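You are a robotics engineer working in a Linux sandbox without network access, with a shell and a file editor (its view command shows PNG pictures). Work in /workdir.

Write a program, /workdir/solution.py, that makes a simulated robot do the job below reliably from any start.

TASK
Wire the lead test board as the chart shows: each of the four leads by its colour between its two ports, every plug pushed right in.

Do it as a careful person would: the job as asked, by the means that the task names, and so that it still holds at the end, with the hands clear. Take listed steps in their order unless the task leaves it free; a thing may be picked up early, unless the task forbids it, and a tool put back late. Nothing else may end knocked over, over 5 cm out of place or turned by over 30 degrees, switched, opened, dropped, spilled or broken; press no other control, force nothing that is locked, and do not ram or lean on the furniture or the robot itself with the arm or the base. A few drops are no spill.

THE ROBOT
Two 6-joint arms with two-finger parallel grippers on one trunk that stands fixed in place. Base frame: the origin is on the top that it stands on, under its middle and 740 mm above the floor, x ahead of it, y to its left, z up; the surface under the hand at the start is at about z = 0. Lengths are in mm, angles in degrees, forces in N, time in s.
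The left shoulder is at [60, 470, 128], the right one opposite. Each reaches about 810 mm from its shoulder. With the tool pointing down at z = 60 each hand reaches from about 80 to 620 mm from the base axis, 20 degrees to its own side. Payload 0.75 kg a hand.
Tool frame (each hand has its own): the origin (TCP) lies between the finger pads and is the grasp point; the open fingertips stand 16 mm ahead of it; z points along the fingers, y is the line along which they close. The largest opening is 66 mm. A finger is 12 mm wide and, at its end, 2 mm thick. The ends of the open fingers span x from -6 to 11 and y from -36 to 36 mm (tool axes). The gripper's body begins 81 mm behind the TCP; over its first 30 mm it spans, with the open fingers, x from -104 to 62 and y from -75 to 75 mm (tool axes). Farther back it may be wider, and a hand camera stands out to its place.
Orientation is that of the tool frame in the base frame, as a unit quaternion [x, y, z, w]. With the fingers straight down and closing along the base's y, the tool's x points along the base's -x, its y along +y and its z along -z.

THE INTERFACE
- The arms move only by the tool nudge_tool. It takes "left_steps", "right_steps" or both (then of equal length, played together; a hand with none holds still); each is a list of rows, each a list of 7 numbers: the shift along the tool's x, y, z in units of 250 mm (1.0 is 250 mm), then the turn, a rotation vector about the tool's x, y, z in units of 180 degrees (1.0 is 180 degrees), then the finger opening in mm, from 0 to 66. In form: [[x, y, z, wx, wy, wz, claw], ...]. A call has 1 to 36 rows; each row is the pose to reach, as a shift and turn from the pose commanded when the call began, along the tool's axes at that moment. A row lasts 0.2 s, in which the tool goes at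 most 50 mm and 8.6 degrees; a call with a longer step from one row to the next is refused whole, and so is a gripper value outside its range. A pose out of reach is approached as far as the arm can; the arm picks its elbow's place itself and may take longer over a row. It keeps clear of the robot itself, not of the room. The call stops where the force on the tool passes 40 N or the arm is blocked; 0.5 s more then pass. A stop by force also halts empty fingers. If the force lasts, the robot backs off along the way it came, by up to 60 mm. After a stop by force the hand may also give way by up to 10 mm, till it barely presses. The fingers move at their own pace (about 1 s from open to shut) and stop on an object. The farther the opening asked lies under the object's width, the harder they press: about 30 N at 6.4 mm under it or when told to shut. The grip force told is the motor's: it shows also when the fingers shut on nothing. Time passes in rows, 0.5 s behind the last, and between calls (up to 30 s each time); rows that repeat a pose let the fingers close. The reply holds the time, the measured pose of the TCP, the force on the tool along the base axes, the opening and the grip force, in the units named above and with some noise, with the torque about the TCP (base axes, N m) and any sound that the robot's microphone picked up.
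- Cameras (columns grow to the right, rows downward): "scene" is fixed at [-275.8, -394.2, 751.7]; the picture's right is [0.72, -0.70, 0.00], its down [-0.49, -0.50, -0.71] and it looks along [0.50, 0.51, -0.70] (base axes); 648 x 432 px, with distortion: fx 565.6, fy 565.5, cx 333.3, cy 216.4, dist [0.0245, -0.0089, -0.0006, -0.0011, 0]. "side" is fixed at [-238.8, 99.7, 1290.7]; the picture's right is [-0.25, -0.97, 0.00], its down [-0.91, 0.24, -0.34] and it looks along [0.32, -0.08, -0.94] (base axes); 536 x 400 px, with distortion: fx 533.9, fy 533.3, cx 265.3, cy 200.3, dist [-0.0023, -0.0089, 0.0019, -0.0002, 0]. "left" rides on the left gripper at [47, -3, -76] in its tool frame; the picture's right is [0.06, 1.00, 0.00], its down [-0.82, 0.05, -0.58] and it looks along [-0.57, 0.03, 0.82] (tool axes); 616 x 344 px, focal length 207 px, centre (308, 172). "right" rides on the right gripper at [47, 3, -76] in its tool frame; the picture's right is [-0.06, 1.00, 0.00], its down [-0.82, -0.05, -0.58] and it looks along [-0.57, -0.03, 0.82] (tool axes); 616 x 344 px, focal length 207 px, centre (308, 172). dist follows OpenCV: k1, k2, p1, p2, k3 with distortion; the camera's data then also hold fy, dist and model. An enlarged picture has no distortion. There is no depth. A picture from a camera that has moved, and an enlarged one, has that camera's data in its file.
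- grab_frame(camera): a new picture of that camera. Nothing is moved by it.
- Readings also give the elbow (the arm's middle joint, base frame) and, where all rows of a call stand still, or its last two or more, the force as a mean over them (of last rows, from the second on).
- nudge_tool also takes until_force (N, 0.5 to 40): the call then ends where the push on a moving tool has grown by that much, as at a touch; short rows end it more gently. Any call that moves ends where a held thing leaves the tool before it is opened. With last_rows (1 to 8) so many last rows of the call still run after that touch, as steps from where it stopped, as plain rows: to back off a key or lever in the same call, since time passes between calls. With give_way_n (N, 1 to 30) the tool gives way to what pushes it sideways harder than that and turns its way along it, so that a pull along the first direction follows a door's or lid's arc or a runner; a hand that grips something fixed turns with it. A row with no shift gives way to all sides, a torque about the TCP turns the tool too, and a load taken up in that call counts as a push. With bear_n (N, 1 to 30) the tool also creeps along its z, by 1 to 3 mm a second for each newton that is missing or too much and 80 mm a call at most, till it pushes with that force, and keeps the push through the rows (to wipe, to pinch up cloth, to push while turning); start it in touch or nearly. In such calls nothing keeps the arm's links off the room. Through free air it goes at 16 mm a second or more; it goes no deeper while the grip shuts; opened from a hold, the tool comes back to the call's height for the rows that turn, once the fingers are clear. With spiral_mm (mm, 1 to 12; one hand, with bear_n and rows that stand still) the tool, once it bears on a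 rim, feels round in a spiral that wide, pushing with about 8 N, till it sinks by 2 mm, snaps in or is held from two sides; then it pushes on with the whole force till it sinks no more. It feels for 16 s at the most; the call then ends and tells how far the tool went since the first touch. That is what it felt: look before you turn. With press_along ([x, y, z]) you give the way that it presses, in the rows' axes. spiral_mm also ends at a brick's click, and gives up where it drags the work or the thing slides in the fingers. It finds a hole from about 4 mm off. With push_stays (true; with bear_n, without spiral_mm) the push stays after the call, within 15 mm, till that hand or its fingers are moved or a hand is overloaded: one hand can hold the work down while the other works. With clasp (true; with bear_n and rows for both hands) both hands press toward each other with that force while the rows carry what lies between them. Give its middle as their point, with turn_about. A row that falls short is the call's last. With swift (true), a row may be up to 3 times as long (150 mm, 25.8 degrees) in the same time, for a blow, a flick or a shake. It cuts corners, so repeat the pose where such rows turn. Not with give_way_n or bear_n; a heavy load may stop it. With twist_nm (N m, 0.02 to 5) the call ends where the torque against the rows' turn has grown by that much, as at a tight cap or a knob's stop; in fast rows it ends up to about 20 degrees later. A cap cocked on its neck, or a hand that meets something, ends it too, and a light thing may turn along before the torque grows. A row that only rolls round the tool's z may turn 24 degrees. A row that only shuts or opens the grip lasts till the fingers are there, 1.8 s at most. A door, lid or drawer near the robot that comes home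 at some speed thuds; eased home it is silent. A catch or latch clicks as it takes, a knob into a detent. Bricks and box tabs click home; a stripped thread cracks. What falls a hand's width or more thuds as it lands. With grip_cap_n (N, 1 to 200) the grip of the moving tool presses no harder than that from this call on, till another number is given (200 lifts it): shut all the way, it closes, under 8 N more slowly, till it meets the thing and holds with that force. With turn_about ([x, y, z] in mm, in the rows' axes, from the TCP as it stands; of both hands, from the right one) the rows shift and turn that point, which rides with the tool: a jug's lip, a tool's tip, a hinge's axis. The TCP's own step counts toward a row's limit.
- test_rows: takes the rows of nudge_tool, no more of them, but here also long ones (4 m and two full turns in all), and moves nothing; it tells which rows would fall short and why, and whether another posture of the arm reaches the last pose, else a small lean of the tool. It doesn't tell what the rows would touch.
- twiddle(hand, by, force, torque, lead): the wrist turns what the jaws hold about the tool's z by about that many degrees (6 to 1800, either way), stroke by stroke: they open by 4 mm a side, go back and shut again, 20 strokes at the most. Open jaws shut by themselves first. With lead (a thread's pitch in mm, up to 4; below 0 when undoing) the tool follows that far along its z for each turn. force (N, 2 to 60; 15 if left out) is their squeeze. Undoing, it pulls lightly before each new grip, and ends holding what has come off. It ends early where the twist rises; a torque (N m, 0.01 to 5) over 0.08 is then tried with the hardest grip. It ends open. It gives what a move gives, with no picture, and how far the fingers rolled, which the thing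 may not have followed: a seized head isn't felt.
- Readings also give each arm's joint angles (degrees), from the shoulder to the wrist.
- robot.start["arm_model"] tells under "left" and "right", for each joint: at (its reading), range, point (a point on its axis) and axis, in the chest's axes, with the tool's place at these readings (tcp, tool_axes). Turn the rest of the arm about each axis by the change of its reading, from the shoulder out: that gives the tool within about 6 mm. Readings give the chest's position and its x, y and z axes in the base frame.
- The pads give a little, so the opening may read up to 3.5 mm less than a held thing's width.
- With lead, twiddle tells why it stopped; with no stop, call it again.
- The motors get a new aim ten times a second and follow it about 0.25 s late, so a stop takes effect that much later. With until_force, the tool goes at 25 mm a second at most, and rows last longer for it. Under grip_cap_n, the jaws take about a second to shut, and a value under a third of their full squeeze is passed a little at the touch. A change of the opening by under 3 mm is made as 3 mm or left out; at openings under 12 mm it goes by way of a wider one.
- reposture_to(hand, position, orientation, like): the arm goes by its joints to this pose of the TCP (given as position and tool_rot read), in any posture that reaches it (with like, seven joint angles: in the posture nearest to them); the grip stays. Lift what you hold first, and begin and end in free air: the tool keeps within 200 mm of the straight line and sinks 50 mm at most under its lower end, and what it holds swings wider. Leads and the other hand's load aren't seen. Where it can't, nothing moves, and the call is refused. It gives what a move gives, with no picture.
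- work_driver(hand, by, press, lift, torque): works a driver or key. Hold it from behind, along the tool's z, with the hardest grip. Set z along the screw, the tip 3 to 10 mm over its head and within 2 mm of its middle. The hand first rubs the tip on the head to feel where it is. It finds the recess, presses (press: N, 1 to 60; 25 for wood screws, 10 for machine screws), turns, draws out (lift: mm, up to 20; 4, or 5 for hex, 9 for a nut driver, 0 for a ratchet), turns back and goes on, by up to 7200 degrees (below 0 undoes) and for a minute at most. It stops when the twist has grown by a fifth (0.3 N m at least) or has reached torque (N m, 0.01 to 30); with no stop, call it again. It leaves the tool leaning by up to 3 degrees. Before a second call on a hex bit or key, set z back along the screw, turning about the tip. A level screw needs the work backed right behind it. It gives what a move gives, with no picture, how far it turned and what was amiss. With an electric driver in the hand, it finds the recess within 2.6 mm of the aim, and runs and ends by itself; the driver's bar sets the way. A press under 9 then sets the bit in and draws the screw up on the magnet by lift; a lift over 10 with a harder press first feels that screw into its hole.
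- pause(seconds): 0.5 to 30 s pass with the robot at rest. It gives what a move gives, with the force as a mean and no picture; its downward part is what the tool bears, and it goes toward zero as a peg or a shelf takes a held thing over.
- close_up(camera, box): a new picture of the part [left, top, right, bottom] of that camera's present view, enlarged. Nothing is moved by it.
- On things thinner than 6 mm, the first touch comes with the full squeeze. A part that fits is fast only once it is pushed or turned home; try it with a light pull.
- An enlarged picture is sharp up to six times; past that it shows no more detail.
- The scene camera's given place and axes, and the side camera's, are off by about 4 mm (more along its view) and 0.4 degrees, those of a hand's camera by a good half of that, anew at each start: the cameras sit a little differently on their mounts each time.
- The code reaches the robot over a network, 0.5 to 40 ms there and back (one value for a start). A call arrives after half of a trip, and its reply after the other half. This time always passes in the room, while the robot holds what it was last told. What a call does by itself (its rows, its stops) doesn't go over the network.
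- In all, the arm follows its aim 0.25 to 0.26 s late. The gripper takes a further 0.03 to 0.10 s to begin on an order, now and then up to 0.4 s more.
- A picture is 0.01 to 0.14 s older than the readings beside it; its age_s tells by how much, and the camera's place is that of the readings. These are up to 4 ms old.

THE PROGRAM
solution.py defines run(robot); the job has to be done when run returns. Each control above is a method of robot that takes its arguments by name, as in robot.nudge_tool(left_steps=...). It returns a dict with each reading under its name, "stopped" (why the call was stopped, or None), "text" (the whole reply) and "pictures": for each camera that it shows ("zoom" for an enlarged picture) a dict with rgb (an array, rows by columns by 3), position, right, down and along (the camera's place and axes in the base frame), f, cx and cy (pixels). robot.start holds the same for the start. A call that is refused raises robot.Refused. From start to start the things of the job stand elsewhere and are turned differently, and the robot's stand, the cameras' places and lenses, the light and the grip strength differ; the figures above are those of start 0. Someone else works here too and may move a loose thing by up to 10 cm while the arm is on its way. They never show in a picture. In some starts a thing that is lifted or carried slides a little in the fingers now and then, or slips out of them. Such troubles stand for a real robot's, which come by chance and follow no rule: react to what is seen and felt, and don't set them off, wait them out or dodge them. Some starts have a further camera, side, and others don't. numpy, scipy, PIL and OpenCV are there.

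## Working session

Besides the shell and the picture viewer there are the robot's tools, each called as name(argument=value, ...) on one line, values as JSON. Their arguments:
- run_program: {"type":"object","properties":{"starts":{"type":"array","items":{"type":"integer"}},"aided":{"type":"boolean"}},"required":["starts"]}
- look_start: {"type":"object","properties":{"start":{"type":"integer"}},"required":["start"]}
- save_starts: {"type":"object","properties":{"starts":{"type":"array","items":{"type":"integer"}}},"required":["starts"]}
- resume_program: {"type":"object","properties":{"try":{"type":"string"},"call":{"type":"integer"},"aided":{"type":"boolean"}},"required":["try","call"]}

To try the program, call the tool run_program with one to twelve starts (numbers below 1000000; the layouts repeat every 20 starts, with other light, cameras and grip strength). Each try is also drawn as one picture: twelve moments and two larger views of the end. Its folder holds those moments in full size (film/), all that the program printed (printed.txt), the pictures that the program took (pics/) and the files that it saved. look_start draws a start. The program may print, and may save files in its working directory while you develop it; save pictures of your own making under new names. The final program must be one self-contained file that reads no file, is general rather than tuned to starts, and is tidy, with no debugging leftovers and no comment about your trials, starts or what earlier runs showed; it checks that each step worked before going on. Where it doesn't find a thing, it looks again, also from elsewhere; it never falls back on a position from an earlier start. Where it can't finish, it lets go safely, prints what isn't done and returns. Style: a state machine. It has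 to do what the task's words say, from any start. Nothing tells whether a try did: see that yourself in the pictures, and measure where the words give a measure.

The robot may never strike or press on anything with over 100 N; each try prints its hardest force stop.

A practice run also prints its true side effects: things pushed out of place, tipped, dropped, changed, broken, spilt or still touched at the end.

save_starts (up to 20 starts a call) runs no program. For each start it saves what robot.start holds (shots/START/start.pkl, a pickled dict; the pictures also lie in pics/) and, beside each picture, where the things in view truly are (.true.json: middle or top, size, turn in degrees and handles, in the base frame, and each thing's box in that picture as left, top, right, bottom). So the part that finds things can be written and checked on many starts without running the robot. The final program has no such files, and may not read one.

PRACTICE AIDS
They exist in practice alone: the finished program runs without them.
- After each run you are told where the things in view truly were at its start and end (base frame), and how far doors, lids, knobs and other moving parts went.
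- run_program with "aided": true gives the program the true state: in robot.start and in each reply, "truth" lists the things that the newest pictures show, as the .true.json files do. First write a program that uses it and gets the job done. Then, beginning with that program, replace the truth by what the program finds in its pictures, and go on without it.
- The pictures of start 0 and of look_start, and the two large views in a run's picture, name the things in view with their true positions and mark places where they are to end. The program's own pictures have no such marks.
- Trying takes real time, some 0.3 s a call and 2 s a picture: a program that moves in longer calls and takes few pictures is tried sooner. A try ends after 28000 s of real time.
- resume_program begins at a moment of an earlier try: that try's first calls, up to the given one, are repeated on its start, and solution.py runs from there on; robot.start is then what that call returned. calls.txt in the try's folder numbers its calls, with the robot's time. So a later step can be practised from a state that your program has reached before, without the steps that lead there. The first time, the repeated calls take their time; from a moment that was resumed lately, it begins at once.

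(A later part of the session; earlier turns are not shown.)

View /workdir/v/sceneB.png

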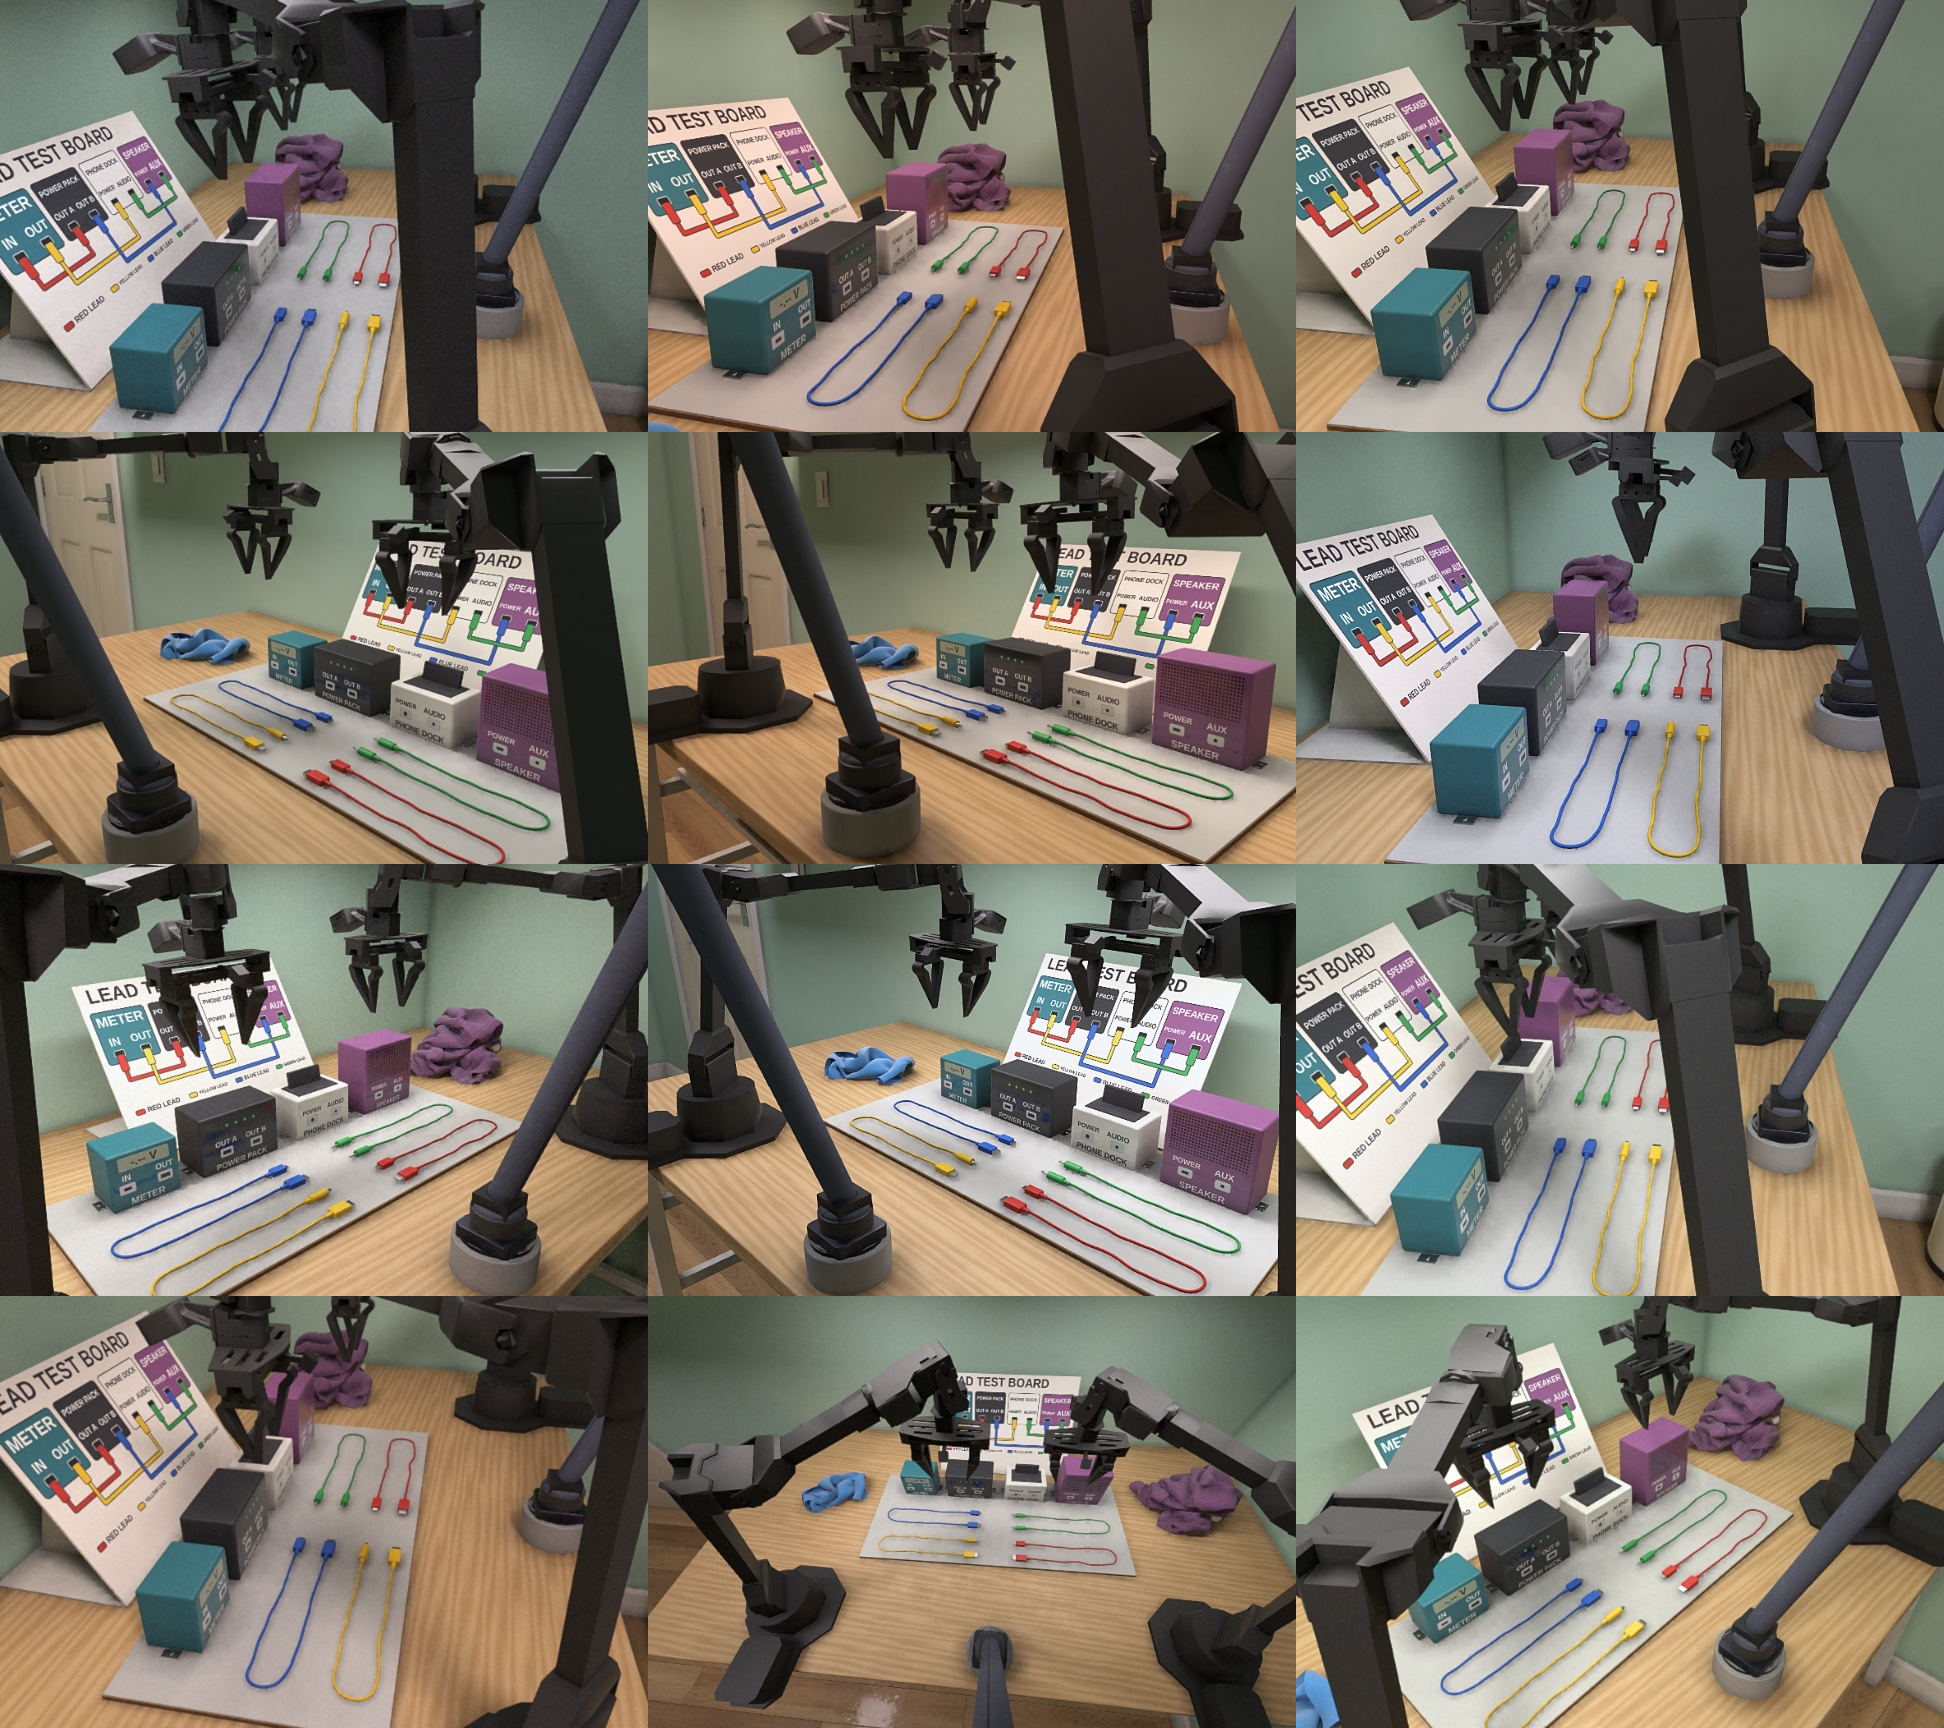

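```bash
mkdir -p /workdir/dev; cd /workdir/dev; cat > explib.py <<'EOF'
import numpy as np, cv2, pickle, time
from scipy.spatial.transform import Rotation as Rot
np.set_printoptions(precision=2, suppress=True, linewidth=160)
DOWN=np.diag([-1.,1,-1])
def rz(a): return Rot.from_euler('z',a,degrees=True).as_matrix()
def ry(a): return Rot.from_euler('y',a,degrees=True).as_matrix()
def rx(a): return Rot.from_euler('x',a,degrees=True).as_matrix()
def ori(yaw,tilt): return rz(yaw)@ry(-tilt)@DOWN
class X:
    def __init__(s,robot):
        s.r=robot; s.last=robot.start; s.log=[]; s.claw={h:s.last[h+'_gripper_width'] for h in('left','right')}
    def pose(s,h): return np.array(s.last[h+'_position']),Rot.from_quat(s.last[h+'_tool_rot']).as_matrix()
    def call(s,name,tag='',**k):
        t=time.time(); r=getattr(s.r,name)(**k)
        if 'left_position' in r: s.last=r
        s.log.append((name,tag,k,r)); return r
    def rows(s,h,p,R,claw,step=40,hold=0,n=None):
        p0,R0=s.pose(h); d=R0.T@(np.array(p)-p0); w=np.degrees(Rot.from_matrix(R0.T@R).as_rotvec())
        n=n or int(max(1,np.ceil(np.linalg.norm(d)/step),np.ceil(np.linalg.norm(w)/8)))
        rows=[list(d*i/n/250)+list(w*i/n/180)+[claw] for i in range(1,n+1)]
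        return [[float(a) for a in r] for r in rows+[rows[-1]]*hold]
    def go(s,h,p,R,claw=None,step=40,hold=0,it=1,**k):
        if claw is not None: s.claw[h]=claw
        for i in range(it):
            r=s.call('nudge_tool',**{h+'_steps':s.rows(h,p,R,s.claw[h],step,hold)},**k)
            p1,R1=s.pose(h)
            print('go',h,np.array(p,float),'err',p1-p,np.degrees(Rot.from_matrix(R1@R.T).as_rotvec()),'F',r[h+'_force'],'w',r[h+'_gripper_width'],r['stopped'],'t',r['time_s'])
        return r
    def save(s,name='log.pkl'): pickle.dump((s.r.start,s.log),open(name,'wb'))
def proj(pic,P):
    d=np.asarray(P,float)-pic['position']; z=d@pic['along']
    return np.stack([pic['cx']+pic['f']*(d@pic['right'])/z,pic['cy']+pic['f']*(d@pic['down'])/z],-1)
EOF
cat > e1.py <<'EOF'
def run(robot):
    x=X(robot)
    T={t['name']:t for t in robot.start['truth']}
    b=T['lead test board']; psi=b['yaw']+90; c=np.array(b['centre'][:2]+[0]); B=lambda *p: c+rz(psi)@np.array(p,float)
    r=x.go('right',B(-80,-200,200),ori(psi,25),it=1)
    print(r['text']); print(list(r), list(r['pictures']))
    x.go('left',B(-80,150,200),ori(psi,25),it=1)
    for h,ys in (('left',(200,65)),('right',(-200,-65))):
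        for y in ys:
            x.go(h,B(0,y,80),ori(psi,25),it=2)
            t=time.time(); r=x.call('grab_frame',camera=h); print('grab',time.time()-t, r.get('time_s'), list(r))
            t=time.time(); r=x.call('close_up',camera=h,box=[208,90,408,230]); print('zoom',time.time()-t, r.get('time_s'))
            print(r['text']); print({k:(v if k!='rgb' else v.shape) for k,v in r['pictures']['zoom'].items()})
        x.go(h,B(-40,ys[0]*1.2,200),ori(psi,25))
    for h,sg in (('left',1),('right',-1)):
        for xx in (-12,-108):
            x.go(h,B(xx,sg*55,50),ori(psi+sg*60,20),it=2)
            r=x.call('grab_frame',camera=h)
            r=x.call('close_up',camera=h,box=[208,60,408,200])
        x.go(h,B(-40,sg*240,200),ori(psi,25))
    x.call('grab_frame',camera='scene')
    x.call('close_up',camera='scene',box=[230,150,460,250])
    x.save()
EOF
cat explib.py e1.py > ../solution.py
```

```text
(no output)
```

run_program(starts=[4], aided=true)

```text
start 4: the program ran to its end; ended at 29 s after 40 calls; force stops 0; side effects: none; picture: runs/002_start4/film.png
truly, at the start (base frame, mm): red lead middle [252.0, -243.0, 10.0]; red wide plug middle [233.0, -99.0, 13.0], turned -1.0 degrees; red narrow plug middle [277.0, -100.0, 13.0], turned -1.0 degrees; yellow lead middle [261.0, 185.0, 10.0]; yellow wide plug middle [236.0, 42.0, 13.0], turned 179.0 degrees; yellow barrel plug middle [280.0, 40.0, 14.0], turned 179.0 degrees; blue lead middle [358.0, 182.0, 10.0]; blue wide plug middle [332.0, 39.0, 13.0], turned 179.0 degrees; blue narrow plug middle [376.0, 38.0, 13.0], turned 179.0 degrees; green lead middle [348.0, -245.0, 10.0]; green jack plug middle [329.0, -98.0, 14.0], turned -1.0 degrees; green jack plug middle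 [373.0, -99.0, 14.0], turned -1.0 degrees; lead test board middle [365.0, -32.0, 69.0], turned -91.0 degrees; wiring chart middle [645.0, -35.0, 133.0], turned -90.0 degrees
truly, at the end (base frame, mm): red lead middle [252.0, -243.0, 10.0]; red wide plug middle [233.0, -99.0, 13.0], turned -1.0 degrees; red narrow plug middle [277.0, -100.0, 13.0], turned -1.0 degrees; yellow lead middle [257.0, 186.0, 10.0]; yellow wide plug middle [228.0, 42.0, 13.0], turned 173.0 degrees; yellow barrel plug middle [257.0, 43.0, 14.0], turned 170.0 degrees; blue lead middle [358.0, 182.0, 10.0]; blue wide plug middle [332.0, 39.0, 13.0], turned 179.0 degrees; blue narrow plug middle [376.0, 38.0, 13.0], turned 179.0 degrees; green lead middle [348.0, -245.0, 10.0]; green jack plug middle [329.0, -98.0, 14.0], turned -1.0 degrees; green jack plug middle [373.0, -99.0, 14.0], turned -1.0 degrees; lead test board middle [365.0, -32.0, 69.0], turned -91.0 degrees; blue polishing cloth middle [408.0, 474.0, 18.0], its own corners [[349.0, 547.0, 9.0], [387.0, 465.0, 1.0], [396.0, 419.0, 4.0], [462.0, 554.0, 1.0]], 26% lying open; purple t-shirt middle [469.0, -617.0, 44.0], its own corners (two of the hem, then the upper outer ends) [[562.0, -609.0, 4.0], [458.0, -636.0, 2.0], [549.0, -489.0, 12.0], [537.0, -677.0, 1.0]], the middle of its top edge [358.0, -586.0, 4.0], 12% lying open; wiring chart middle [645.0, -35.0, 133.0], turned -90.0 degrees
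361.51 -231.97   80.  ] err [-0.11  1.97 10.3 ] [ 1.05 -0.66 -0.06] F [0.7, 1.5, 3.8] w 65.9 None t 10.2
go right [ 361.51 -231.97   80.  ] err [ 1.19  0.27 -0.8 ] [ 0.22 -0.3  -0.01] F [-0.3, 0.4, 4.5] w 65.9 None t 11.1
grab 0.5438237190246582 None ['stopped', 'text', 'taken', 'truth', 'pictures']
zoom 0.4874107837677002 None
2.46 times; it has an f, cx and cy of its own
{'position': array([ 288.9, -228.1,  126.9]), 'right': array([0.07, 1.  , 0.03]), 'down': array([ 0.49, -0.06,  0.87]), 'along': array([ 0.87, -0.05, -0.49]), 'f': 509.6, 'cx': 308.0, 'cy': 201.5, 'age_s': 0.037, 'rgb': (344, 616, 3)}
go right [363.87 -96.99  80.  ] err [-0.17 -4.91 -6.5 ] [-0.63  0.52  0.15] F [-4.7, -9.6, -0.4] w 65.9 None t 12.5
go right [363.87 -96.99  80.  ] err [ 0.33 -0.01 -1.9 ] [-0.36  0.18 -0.02] F [-4.0, -8.6, -1.3] w 65.9 None t 13.2
grab 0.6697337627410889 None ['stopped', 'text', 'taken', 'truth', 'pictures']
zoom 0.5354626178741455 None
2.46 times; it has an f, cx and cy of its own
{'position': array([290.5, -93.1, 126.3]), 'right': array([0.07, 1.  , 0.02]), 'down': array([ 0.5 , -0.05,  0.87]), 'along': array([ 0.86, -0.05, -0.5 ]), 'f': 509.6, 'cx': 308.0, 'cy': 201.5, 'age_s': 0.023, 'rgb': (344, 616, 3)}
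go right [ 320.82 -271.27  200.  ] err [ 0.78  6.47 -3.5 ] [ 0.22 -0.07 -0.01] F [5.8, 5.7, 1.3] w 65.9 None t 15.0
go left [353.96  23.2   50.  ] err [2.14 4.5  9.2 ] [-0.22 -0.61 -0.26] F [-6.9, 14.9, -1.6] w 65.9 None t 17.1
go left [353.96  23.2   50.  ] err [ 0.64 -0.4   0.  ] [-0.32  0.05  0.51] F [-8.2, 16.8, -1.5] w 65.9 None t 18.1
go left [257.98  24.88  50.  ] err [  2.42   1.32 -14.9 ] [ 2.04  0.11 -0.13] F [5.8, -15.7, 0.4] w 65.7 None t 19.2
go left [257.98  24.88  50.  ] err [-2.68  0.12 -2.3 ] [ 0.21  0.   -0.07] F [5.6, -14.5, -1.7] w 65.9 None t 20.0
go left [329.19 208.66 200.  ] err [-1.79 -0.16  3.2 ] [-1.18  0.3   0.5 ] F [5.3, -7.6, 3.0] w 65.9 None t 22.1
go right [352.04 -86.78  50.  ] err [ 0.26 -3.82  6.8 ] [ 0.12 -0.61  0.47] F [-6.5, -10.5, -0.3] w 65.9 None t 24.3
go right [352.04 -86.78  50.  ] err [ 0.16  0.48 -0.4 ] [-0.14 -0.13 -0.3 ] F [-6.4, -11.5, -0.5] w 65.9 None t 25.0
go right [256.06 -85.11  50.  ] err [  2.24   0.81 -12.8 ] [-1.36  0.58 -0.21] F [4.6, 12.0, -2.4] w 65.9 None t 26.1
go right [256.06 -85.11  50.  ] err [-1.76  0.11 -0.2 ] [-0.07  0.15  0.24] F [4.3, 11.8, -1.3] w 65.9 None t 26.9
go right [ 320.82 -271.27  200.  ] err [-2.02 -0.53  3.3 ] [ 1.08 -0.08 -0.17] F [4.0, 6.1, 3.4] w 65.9 None t 29.1
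```

```bash
cd /workdir/runs/002_start4; ls . pics film | head -120; head -c 3500 printed.txt; cat calls.txt | head -20
```

```text
.:
calls.txt
film
film.png
log.pkl
pics
printed.txt
solution.py

film:
00_0s.png
01_5s.png
02_5s.png
03_10s.png
04_10s.png
05_17s.png
06_17s.png
07_24s.png
08_24s.png
09_29s.png
10_29s.png
11_29s.png

pics:
000_left.json
000_left.png
000_right.json
000_right.png
000_scene.json
000_scene.png
000_side.json
000_side.png
006_left.json
006_left.png
007_zoom.json
007_zoom.png
010_left.json
010_left.png
011_zoom.json
011_zoom.png
016_right.json
016_right.png
017_zoom.json
017_zoom.png
020_right.json
020_right.png
021_zoom.json
021_zoom.png
026_left.json
026_left.png
027_zoom.json
027_zoom.png
030_left.json
030_left.png
031_zoom.json
031_zoom.png
036_right.json
036_right.png
037_zoom.json
037_zoom.png
040_right.json
040_right.png
041_zoom.json
041_zoom.png
043_scene.json
043_scene.png
044_zoom.json
044_zoom.png
go right [ 281.52 -230.57  200.  ] err [ 1.28  1.87 -1.1 ] [-0.3   0.77 -0.24] F [4.3, 6.9, 2.8] w 65.9 None t 1.4
time_s: 1.4
left_position: [285.0, 54.1, 276.3]
left_tool_rot: [0.001, 1.0, 0.007, -0.003]
left_force: [-4.8, 8.3, -5.8]
left_ft_torque: [-0.14, -0.14, 0.01]
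left_gripper_width: 65.9
left_grip_force: 0.0
left_joint angles: [61.6, 29.5, 0.0, 37.6, 0.0, 113.8, 61.5]
left_elbow: [155.0, 294.0, 360.1]
right_position: [282.8, -228.7, 198.9]
right_tool_rot: [0.01, 0.978, -0.005, 0.21]
right_force: [4.3, 6.9, 2.8]
right_ft_torque: [-0.07, 0.11, -0.06]
right_gripper_width: 65.9
right_grip_force: 0.0
right_joint angles: [60.1, -13.8, 0.0, 113.9, -22.8, 69.6, 67.3]
right_elbow: [52.9, -482.0, 433.9]
right joints allow a turn about the tool's z of: [100.0, -240.0]
chest position: [-0.1, 0.1, 128.0]
chest axes: [[1.0, 0.0, 0.0], [0.0, 1.0, 0.0], [0.0, 0.0, 1.0]]
head pan, tilt: [-1.3, 55.7]
['stopped', 'text', 'time_s', 'left_position', 'left_tool_rot', 'left_force', 'left_ft_torque', 'left_gripper_width', 'left_grip_force', 'left_joint angles', 'left_elbow', 'right_position', 'right_tool_rot', 'right_force', 'right_ft_torque', 'right_gripper_width', 'right_grip_force', 'right_joint angles', 'right_elbow', "right joints allow a turn about the tool's z of", 'chest position', 'chest axes', 'head pan, tilt', 'truth', 'pictures'] []
go left [287.63 119.37 200.  ] err [-0.33 -2.97 -6.4 ] [0.79 0.87 0.12] F [4.7, -10.2, 1.9] w 65.9 None t 2.7
go left [368.49 167.97  80.  ] err [ 1.51 -1.67 16.2 ] [-2.17 -1.22  0.17] F [-0.8, -1.1, 3.4] w 65.9 None t 4.0
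go left [368.49 167.97  80.  ] err [ 1.11  0.53 -1.8 ] [ 0.02  0.04 -0.17] F [-0.3, 2.0, 2.3] w 65.9 None t 5.0
grab 1.5590684413909912 None ['stopped', 'text', 'taken', 'truth', 'pictures']
zoom 0.6578714847564697 None
2.46 times; it has an f, cx and cy of its own
{'position': array([295.2, 166.5, 126.8]), 'right': array([-0.03,  1.  , -0.03]), 'down': array([0.5 , 0.04, 0.87]), 'along': array([ 0.87,  0.01, -0.5 ]), 'f': 509.6, 'cx': 308.0, 'cy': 201.5, 'age_s': 0.039, 'rgb': (344, 616, 3)}
go left [366.13  32.99  80.  ] err [-0.03  5.91 -5.  ] [ 0.88  0.28 -0.33] F [-4.3, 10.9, -0.8] w 65.9 None t 6.4
go left [366.13  32.99  80.  ] err [-0.63 -2.09 -1.  ] [0.06 0.04 0.19] F [-5.1, 11.0, -1.0] w 65.9 None t 7.1
grab 0.6904397010803223 None ['stopped', 'text', 'taken', 'truth', 'pictures']
zoom 0.5718441009521484 None
2.46 times; it has an f, cx and cy of its own
{'position': array([291. ,  27.7, 128. ]), 'right': array([-0.04,  1.  , -0.02]), 'down': array([0.5 , 0.04, 0.87]), 'along': array([ 0.87,  0.02, -0.5 ]), 'f': 509.6, 'cx': 308.0, 'cy': 201.5, 'age_s': 0.036, 'rgb': (344, 616, 3)}
go left [329.19 208.66 200.  ] err [ 1.71 -6.66 -7.8 ] [ 0.14  0.29 -0.14] F [4.1, -7.3, 1.1] w 65.9 None t 8.9
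go right [ 361.51 -231.97   80.  ] err [-0.11  1.97 10.3 ] [ 1.05 -0.66 -0.06] F [0.7, 1.5, 3.8] w 65.9 None t 10.2
go right [ 361.51 -231.97   80.  ] err [ 1.19  0.27 -0.8 ] [ 0.22 -0.3  -0.01] F [-0.3, 0.4, 4.5] w 65.9 None t 11.1
grab 0.5438237190246582 None ['stopped', 'text', 'taken', 'truth', 'pictures']
zoom 0.4874107837677002 None
2.46 times; it has an f, cx and cy of its own
{'position': array([ 288.9, -228.1,  126.9]), 'right': array([0.07, 1.  , 0.03]), 'down': array([ 0.49, -0.06,  0.87]), 'along': array([ 0.87, -0.05, -0.49]), 'f': 509.6, 'cx': 308.0, 'cy': 201.5, 'age_s': 0.037, 'rgb': (344, 616, 3)}
go right [363.87 -96.99  80.  ] err [-0.17 -4.91 -6.5 ] [-0.63  0.52  0.15] F [-4.1 1.4 s nudge_tool
2 2.7 s nudge_tool
3 4.0 s nudge_tool
4 5.0 s nudge_tool
5 5.0 s grab_frame
6 5.1 s close_up
7 6.4 s nudge_tool
8 7.1 s nudge_tool
9 7.1 s grab_frame
10 7.2 s close_up
11 8.9 s nudge_tool
12 10.2 s nudge_tool
13 11.1 s nudge_tool
14 11.1 s grab_frame
15 11.1 s close_up
16 12.5 s nudge_tool
17 13.2 s nudge_tool
18 13.3 s grab_frame
19 13.3 s close_up
20 15.0 s nudge_tool
```

```bash
cd /workdir; cat > dev/mont.py <<'EOF'
import sys,cv2,numpy as np,glob,os
def mont(ims,out,cols=3,scale=1.0,labels=None):
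    ims=[cv2.resize(i,None,fx=scale,fy=scale,interpolation=cv2.INTER_AREA if scale<1 else cv2.INTER_CUBIC) if scale!=1 else i for i in ims]
    H=max(i.shape[0] for i in ims); W=max(i.shape[1] for i in ims)
    rows=(len(ims)+cols-1)//cols; o=np.zeros((rows*H,cols*W,3),np.uint8)
    for k,i in enumerate(ims):
        y,x=k//cols*H,k%cols*W; o[y:y+i.shape[0],x:x+i.shape[1]]=i if i.ndim==3 else i[...,None]
        if labels: cv2.putText(o,str(labels[k]),(x+4,y+16),0,0.55,(255,0,255),1,cv2.LINE_AA)
    cv2.imwrite(out,o)
if __name__=='__main__':
    out,cols,scale,rot=sys.argv[1],int(sys.argv[2]),float(sys.argv[3]),int(sys.argv[4]); fs=sys.argv[5:]
    ims=[cv2.imread(f) for f in fs]
    if rot: ims=[i[::-1,::-1].copy() for i in ims]
    mont(ims,out,cols,scale,[os.path.basename(f)[:-4] for f in fs])
EOF
P=runs/002_start4/pics; python3 dev/mont.py v/a.png 2 1 0 $P/006_left.png $P/007_zoom.png $P/010_left.png $P/011_zoom.png $P/016_right.png $P/017_zoom.png $P/020_right.png $P/021_zoom.png;  python3 dev/mont.py v/b.png 2 1 0 $P/026_left.png $P/027_zoom.png $P/030_left.png $P/031_zoom.png $P/036_right.png $P/037_zoom.png $P/040_right.png $P/041_zoom.png
```

```text
(no output)
```

View /workdir/v/a.png

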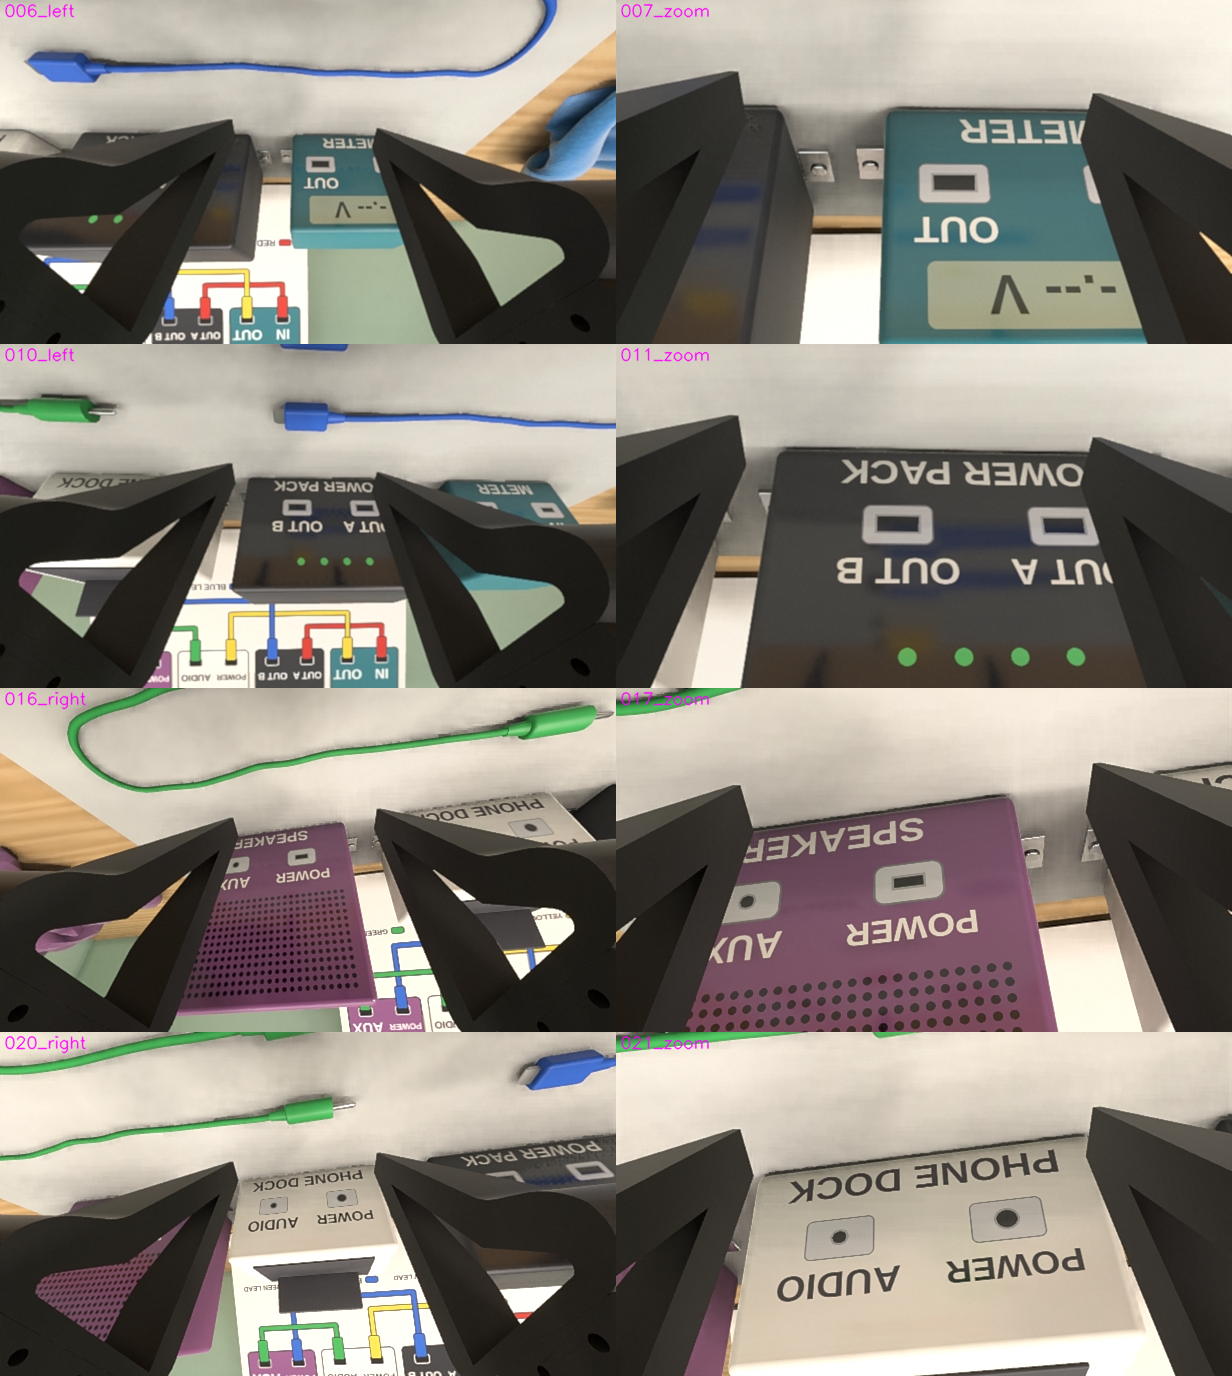

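View /workdir/v/b.png

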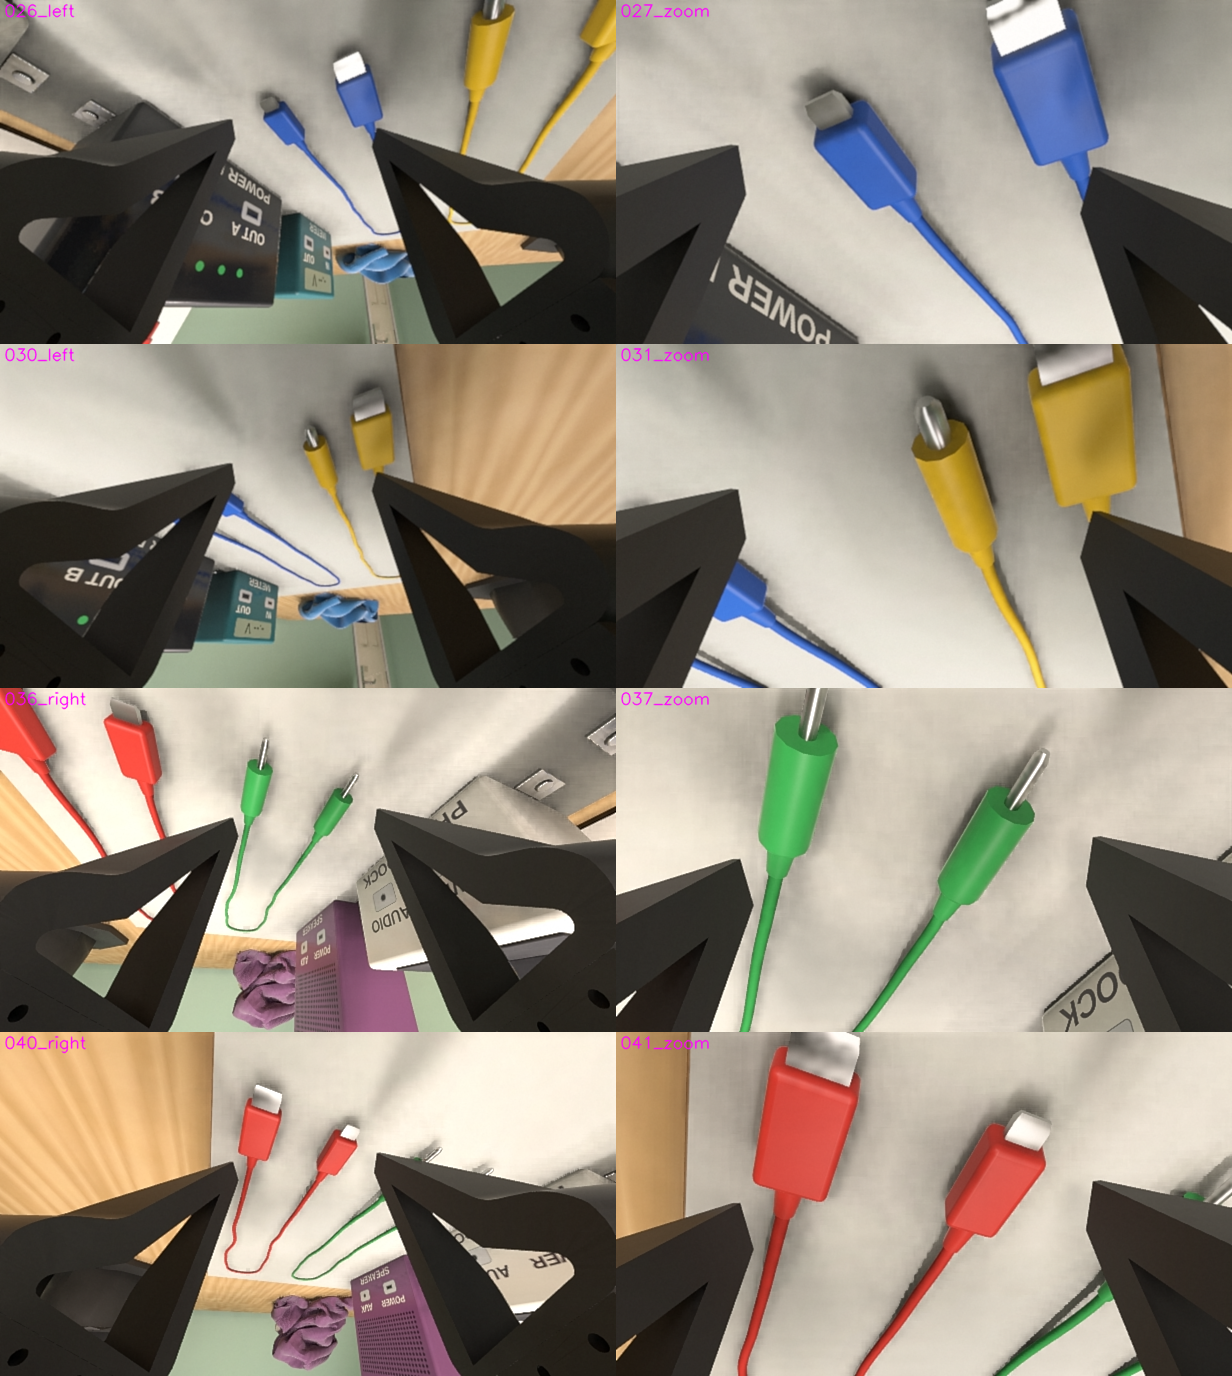

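```bash
cd /workdir/dev; cat >> explib.py <<'EOF'
class Y(X):
    """tracks the commanded pose"""
    def __init__(s,robot):
        super().__init__(robot); s.cmd={h:(s.pose(h)[0]+[0,0,5],DOWN.copy()) for h in('left','right')}; s.rec=[]
    def to(s,tg,step=40,hold=0,n=None,tag='',claw=None,**k):
        a={}; N=1
        for h,(p,R) in tg.items():
            p0,R0=s.cmd[h]; d=R0.T@(np.array(p)-p0); w=np.degrees(Rot.from_matrix(R0.T@R).as_rotvec()); a[h]=(d,w)
            N=max(N,int(np.ceil(np.linalg.norm(d)/step)),int(np.ceil(np.linalg.norm(w)/8)))
            if claw is not None: s.claw[h]=claw
        N=n or N; kw={}
        for h,(d,w) in a.items():
            rows=[[float(v) for v in list(d*i/N/250)+list(w*i/N/180)+[s.claw[h]]] for i in range(1,N+1)]
            kw[h+'_steps']=rows+[rows[-1]]*hold; s.cmd[h]=(np.array(tg[h][0],float),tg[h][1])
        r=s.call('nudge_tool',tag,**kw,**k); s.rec.append((tag,dict(s.cmd),r))
        if r['stopped']: print(tag,r['stopped'])
        return r
    def wait(s,t,tag='wait'):
        r=s.call('pause',tag,seconds=t); s.rec.append((tag,dict(s.cmd),r))
    def save(s,name='log.pkl'): pickle.dump((s.r.start,s.log,s.rec),open(name,'wb'))
EOF
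cat > e2.py <<'EOF'
def run(robot):
    x=Y(robot)
    T={t['name']:t for t in robot.start['truth']}
    b=T['lead test board']; psi=b['yaw']+90; c=np.array(b['centre'][:2]+[0]); B=lambda *p: c+rz(psi)@np.array(p,float)
    x.wait(1); x.wait(3)
    print(robot.test_rows(left_steps=[[0.1,0,0,0,0,0,66],[-2,0,0,0,0,0,66]])['text'])
    R=ori(psi,22); P={'left':B(0,150,90),'right':B(0,-150,90)}
    x.to({h:(P[h]+[-40,0,120],R) for h in P})
    x.to({h:(P[h],R) for h in P}); x.wait(0.5); x.wait(1); x.wait(3); x.wait(10)
    for ax in range(3):
        e=np.eye(3)[ax]
        for v in list(range(2,17,2))+list(range(14,-17,-2))+list(range(-14,1,2)):
            x.to({h:(P[h]+e*v,R) for h in P},tag='ax%d'%ax,hold=1)
    for ax in range(3):
        e=np.eye(3)[ax]
        for v in list(range(1,5))+list(range(3,-5,-1))+list(range(-3,1)):
            x.to({h:(P[h],Rot.from_rotvec(e*v,degrees=True).as_matrix()@R) for h in P},tag='rot%d'%ax,hold=1)
    rng=np.random.default_rng(0)
    for i in range(30):
        tg={}
        for h,sg in(('left',1),('right',-1)):
            tg[h]=(B(rng.uniform(-130,0),sg*rng.uniform(130,260),rng.uniform(90,200)),ori(psi-sg*rng.uniform(-10,45),rng.uniform(5,30)))
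        x.to(tg,tag='rand',hold=2,step=25); x.call('grab_frame',camera='left'); x.call('grab_frame',camera='right')
    x.save()
EOF
cat explib.py e2.py > ../solution.py
```

```text
(no output)
```

run_program(starts=[14], aided=true)

```text
start 14: the program ran to its end; ended at 219 s after 243 calls; force stops 0; side effects: none; picture: runs/003_start14/film.png
truly, at the start (base frame, mm): red lead middle [219.0, -221.0, 10.0]; red wide plug middle [197.0, -78.0, 13.0], turned 0.0 degrees; red narrow plug middle [241.0, -77.0, 13.0], turned 0.0 degrees; yellow lead middle [218.0, 208.0, 10.0]; yellow wide plug middle [196.0, 63.0, 13.0], turned -180.0 degrees; yellow barrel plug middle [240.0, 63.0, 14.0], turned -180.0 degrees; blue lead middle [314.0, 207.0, 10.0]; blue wide plug middle [292.0, 64.0, 13.0], turned -180.0 degrees; blue narrow plug middle [336.0, 63.0, 13.0], turned -180.0 degrees; green lead middle [315.0, -221.0, 10.0]; green jack plug middle [293.0, -74.0, 14.0], turned 0.0 degrees; green jack plug middle [337.0, -74.0, 14.0], turned 0.0 degrees; lead test board middle [327.0, -7.0, 69.0], turned -90.0 degrees; wiring chart middle [629.0, -5.0, 133.0], turned -85.0 degrees; blue polishing cloth middle [409.0, 524.0, 18.0], its own corners [[349.0, 597.0, 9.0], [387.0, 515.0, 1.0], [396.0, 469.0, 4.0], [462.0, 604.0, 1.0]], 26% lying open
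truly, at the end (base frame, mm): red lead middle [219.0, -221.0, 10.0]; red wide plug middle [197.0, -78.0, 13.0], turned 0.0 degrees; red narrow plug middle [241.0, -77.0, 13.0], turned 0.0 degrees; yellow lead middle [218.0, 208.0, 10.0]; yellow wide plug middle [196.0, 63.0, 13.0], turned -180.0 degrees; yellow barrel plug middle [240.0, 63.0, 14.0], turned -180.0 degrees; blue lead middle [314.0, 207.0, 10.0]; blue wide plug middle [292.0, 64.0, 13.0], turned -180.0 degrees; blue narrow plug middle [336.0, 63.0, 13.0], turned -180.0 degrees; green lead middle [315.0, -221.0, 10.0]; green jack plug middle [293.0, -74.0, 14.0], turned 0.0 degrees; green jack plug middle [337.0, -74.0, 14.0], turned 0.0 degrees; lead test board middle [327.0, -7.0, 69.0], turned -90.0 degrees; wiring chart middle [629.0, -5.0, 133.0], turned -85.0 degrees; blue polishing cloth middle [409.0, 524.0, 18.0], its own corners [[349.0, 597.0, 9.0], [387.0, 515.0, 1.0], [396.0, 469.0, 4.0], [462.0, 604.0, 1.0]], 26% lying open
left hand would fall short: row 2 (row 2: the arm is stretched; short by 350.0 mm and 0.0 degrees; no clear posture reaches the last pose from here)
```

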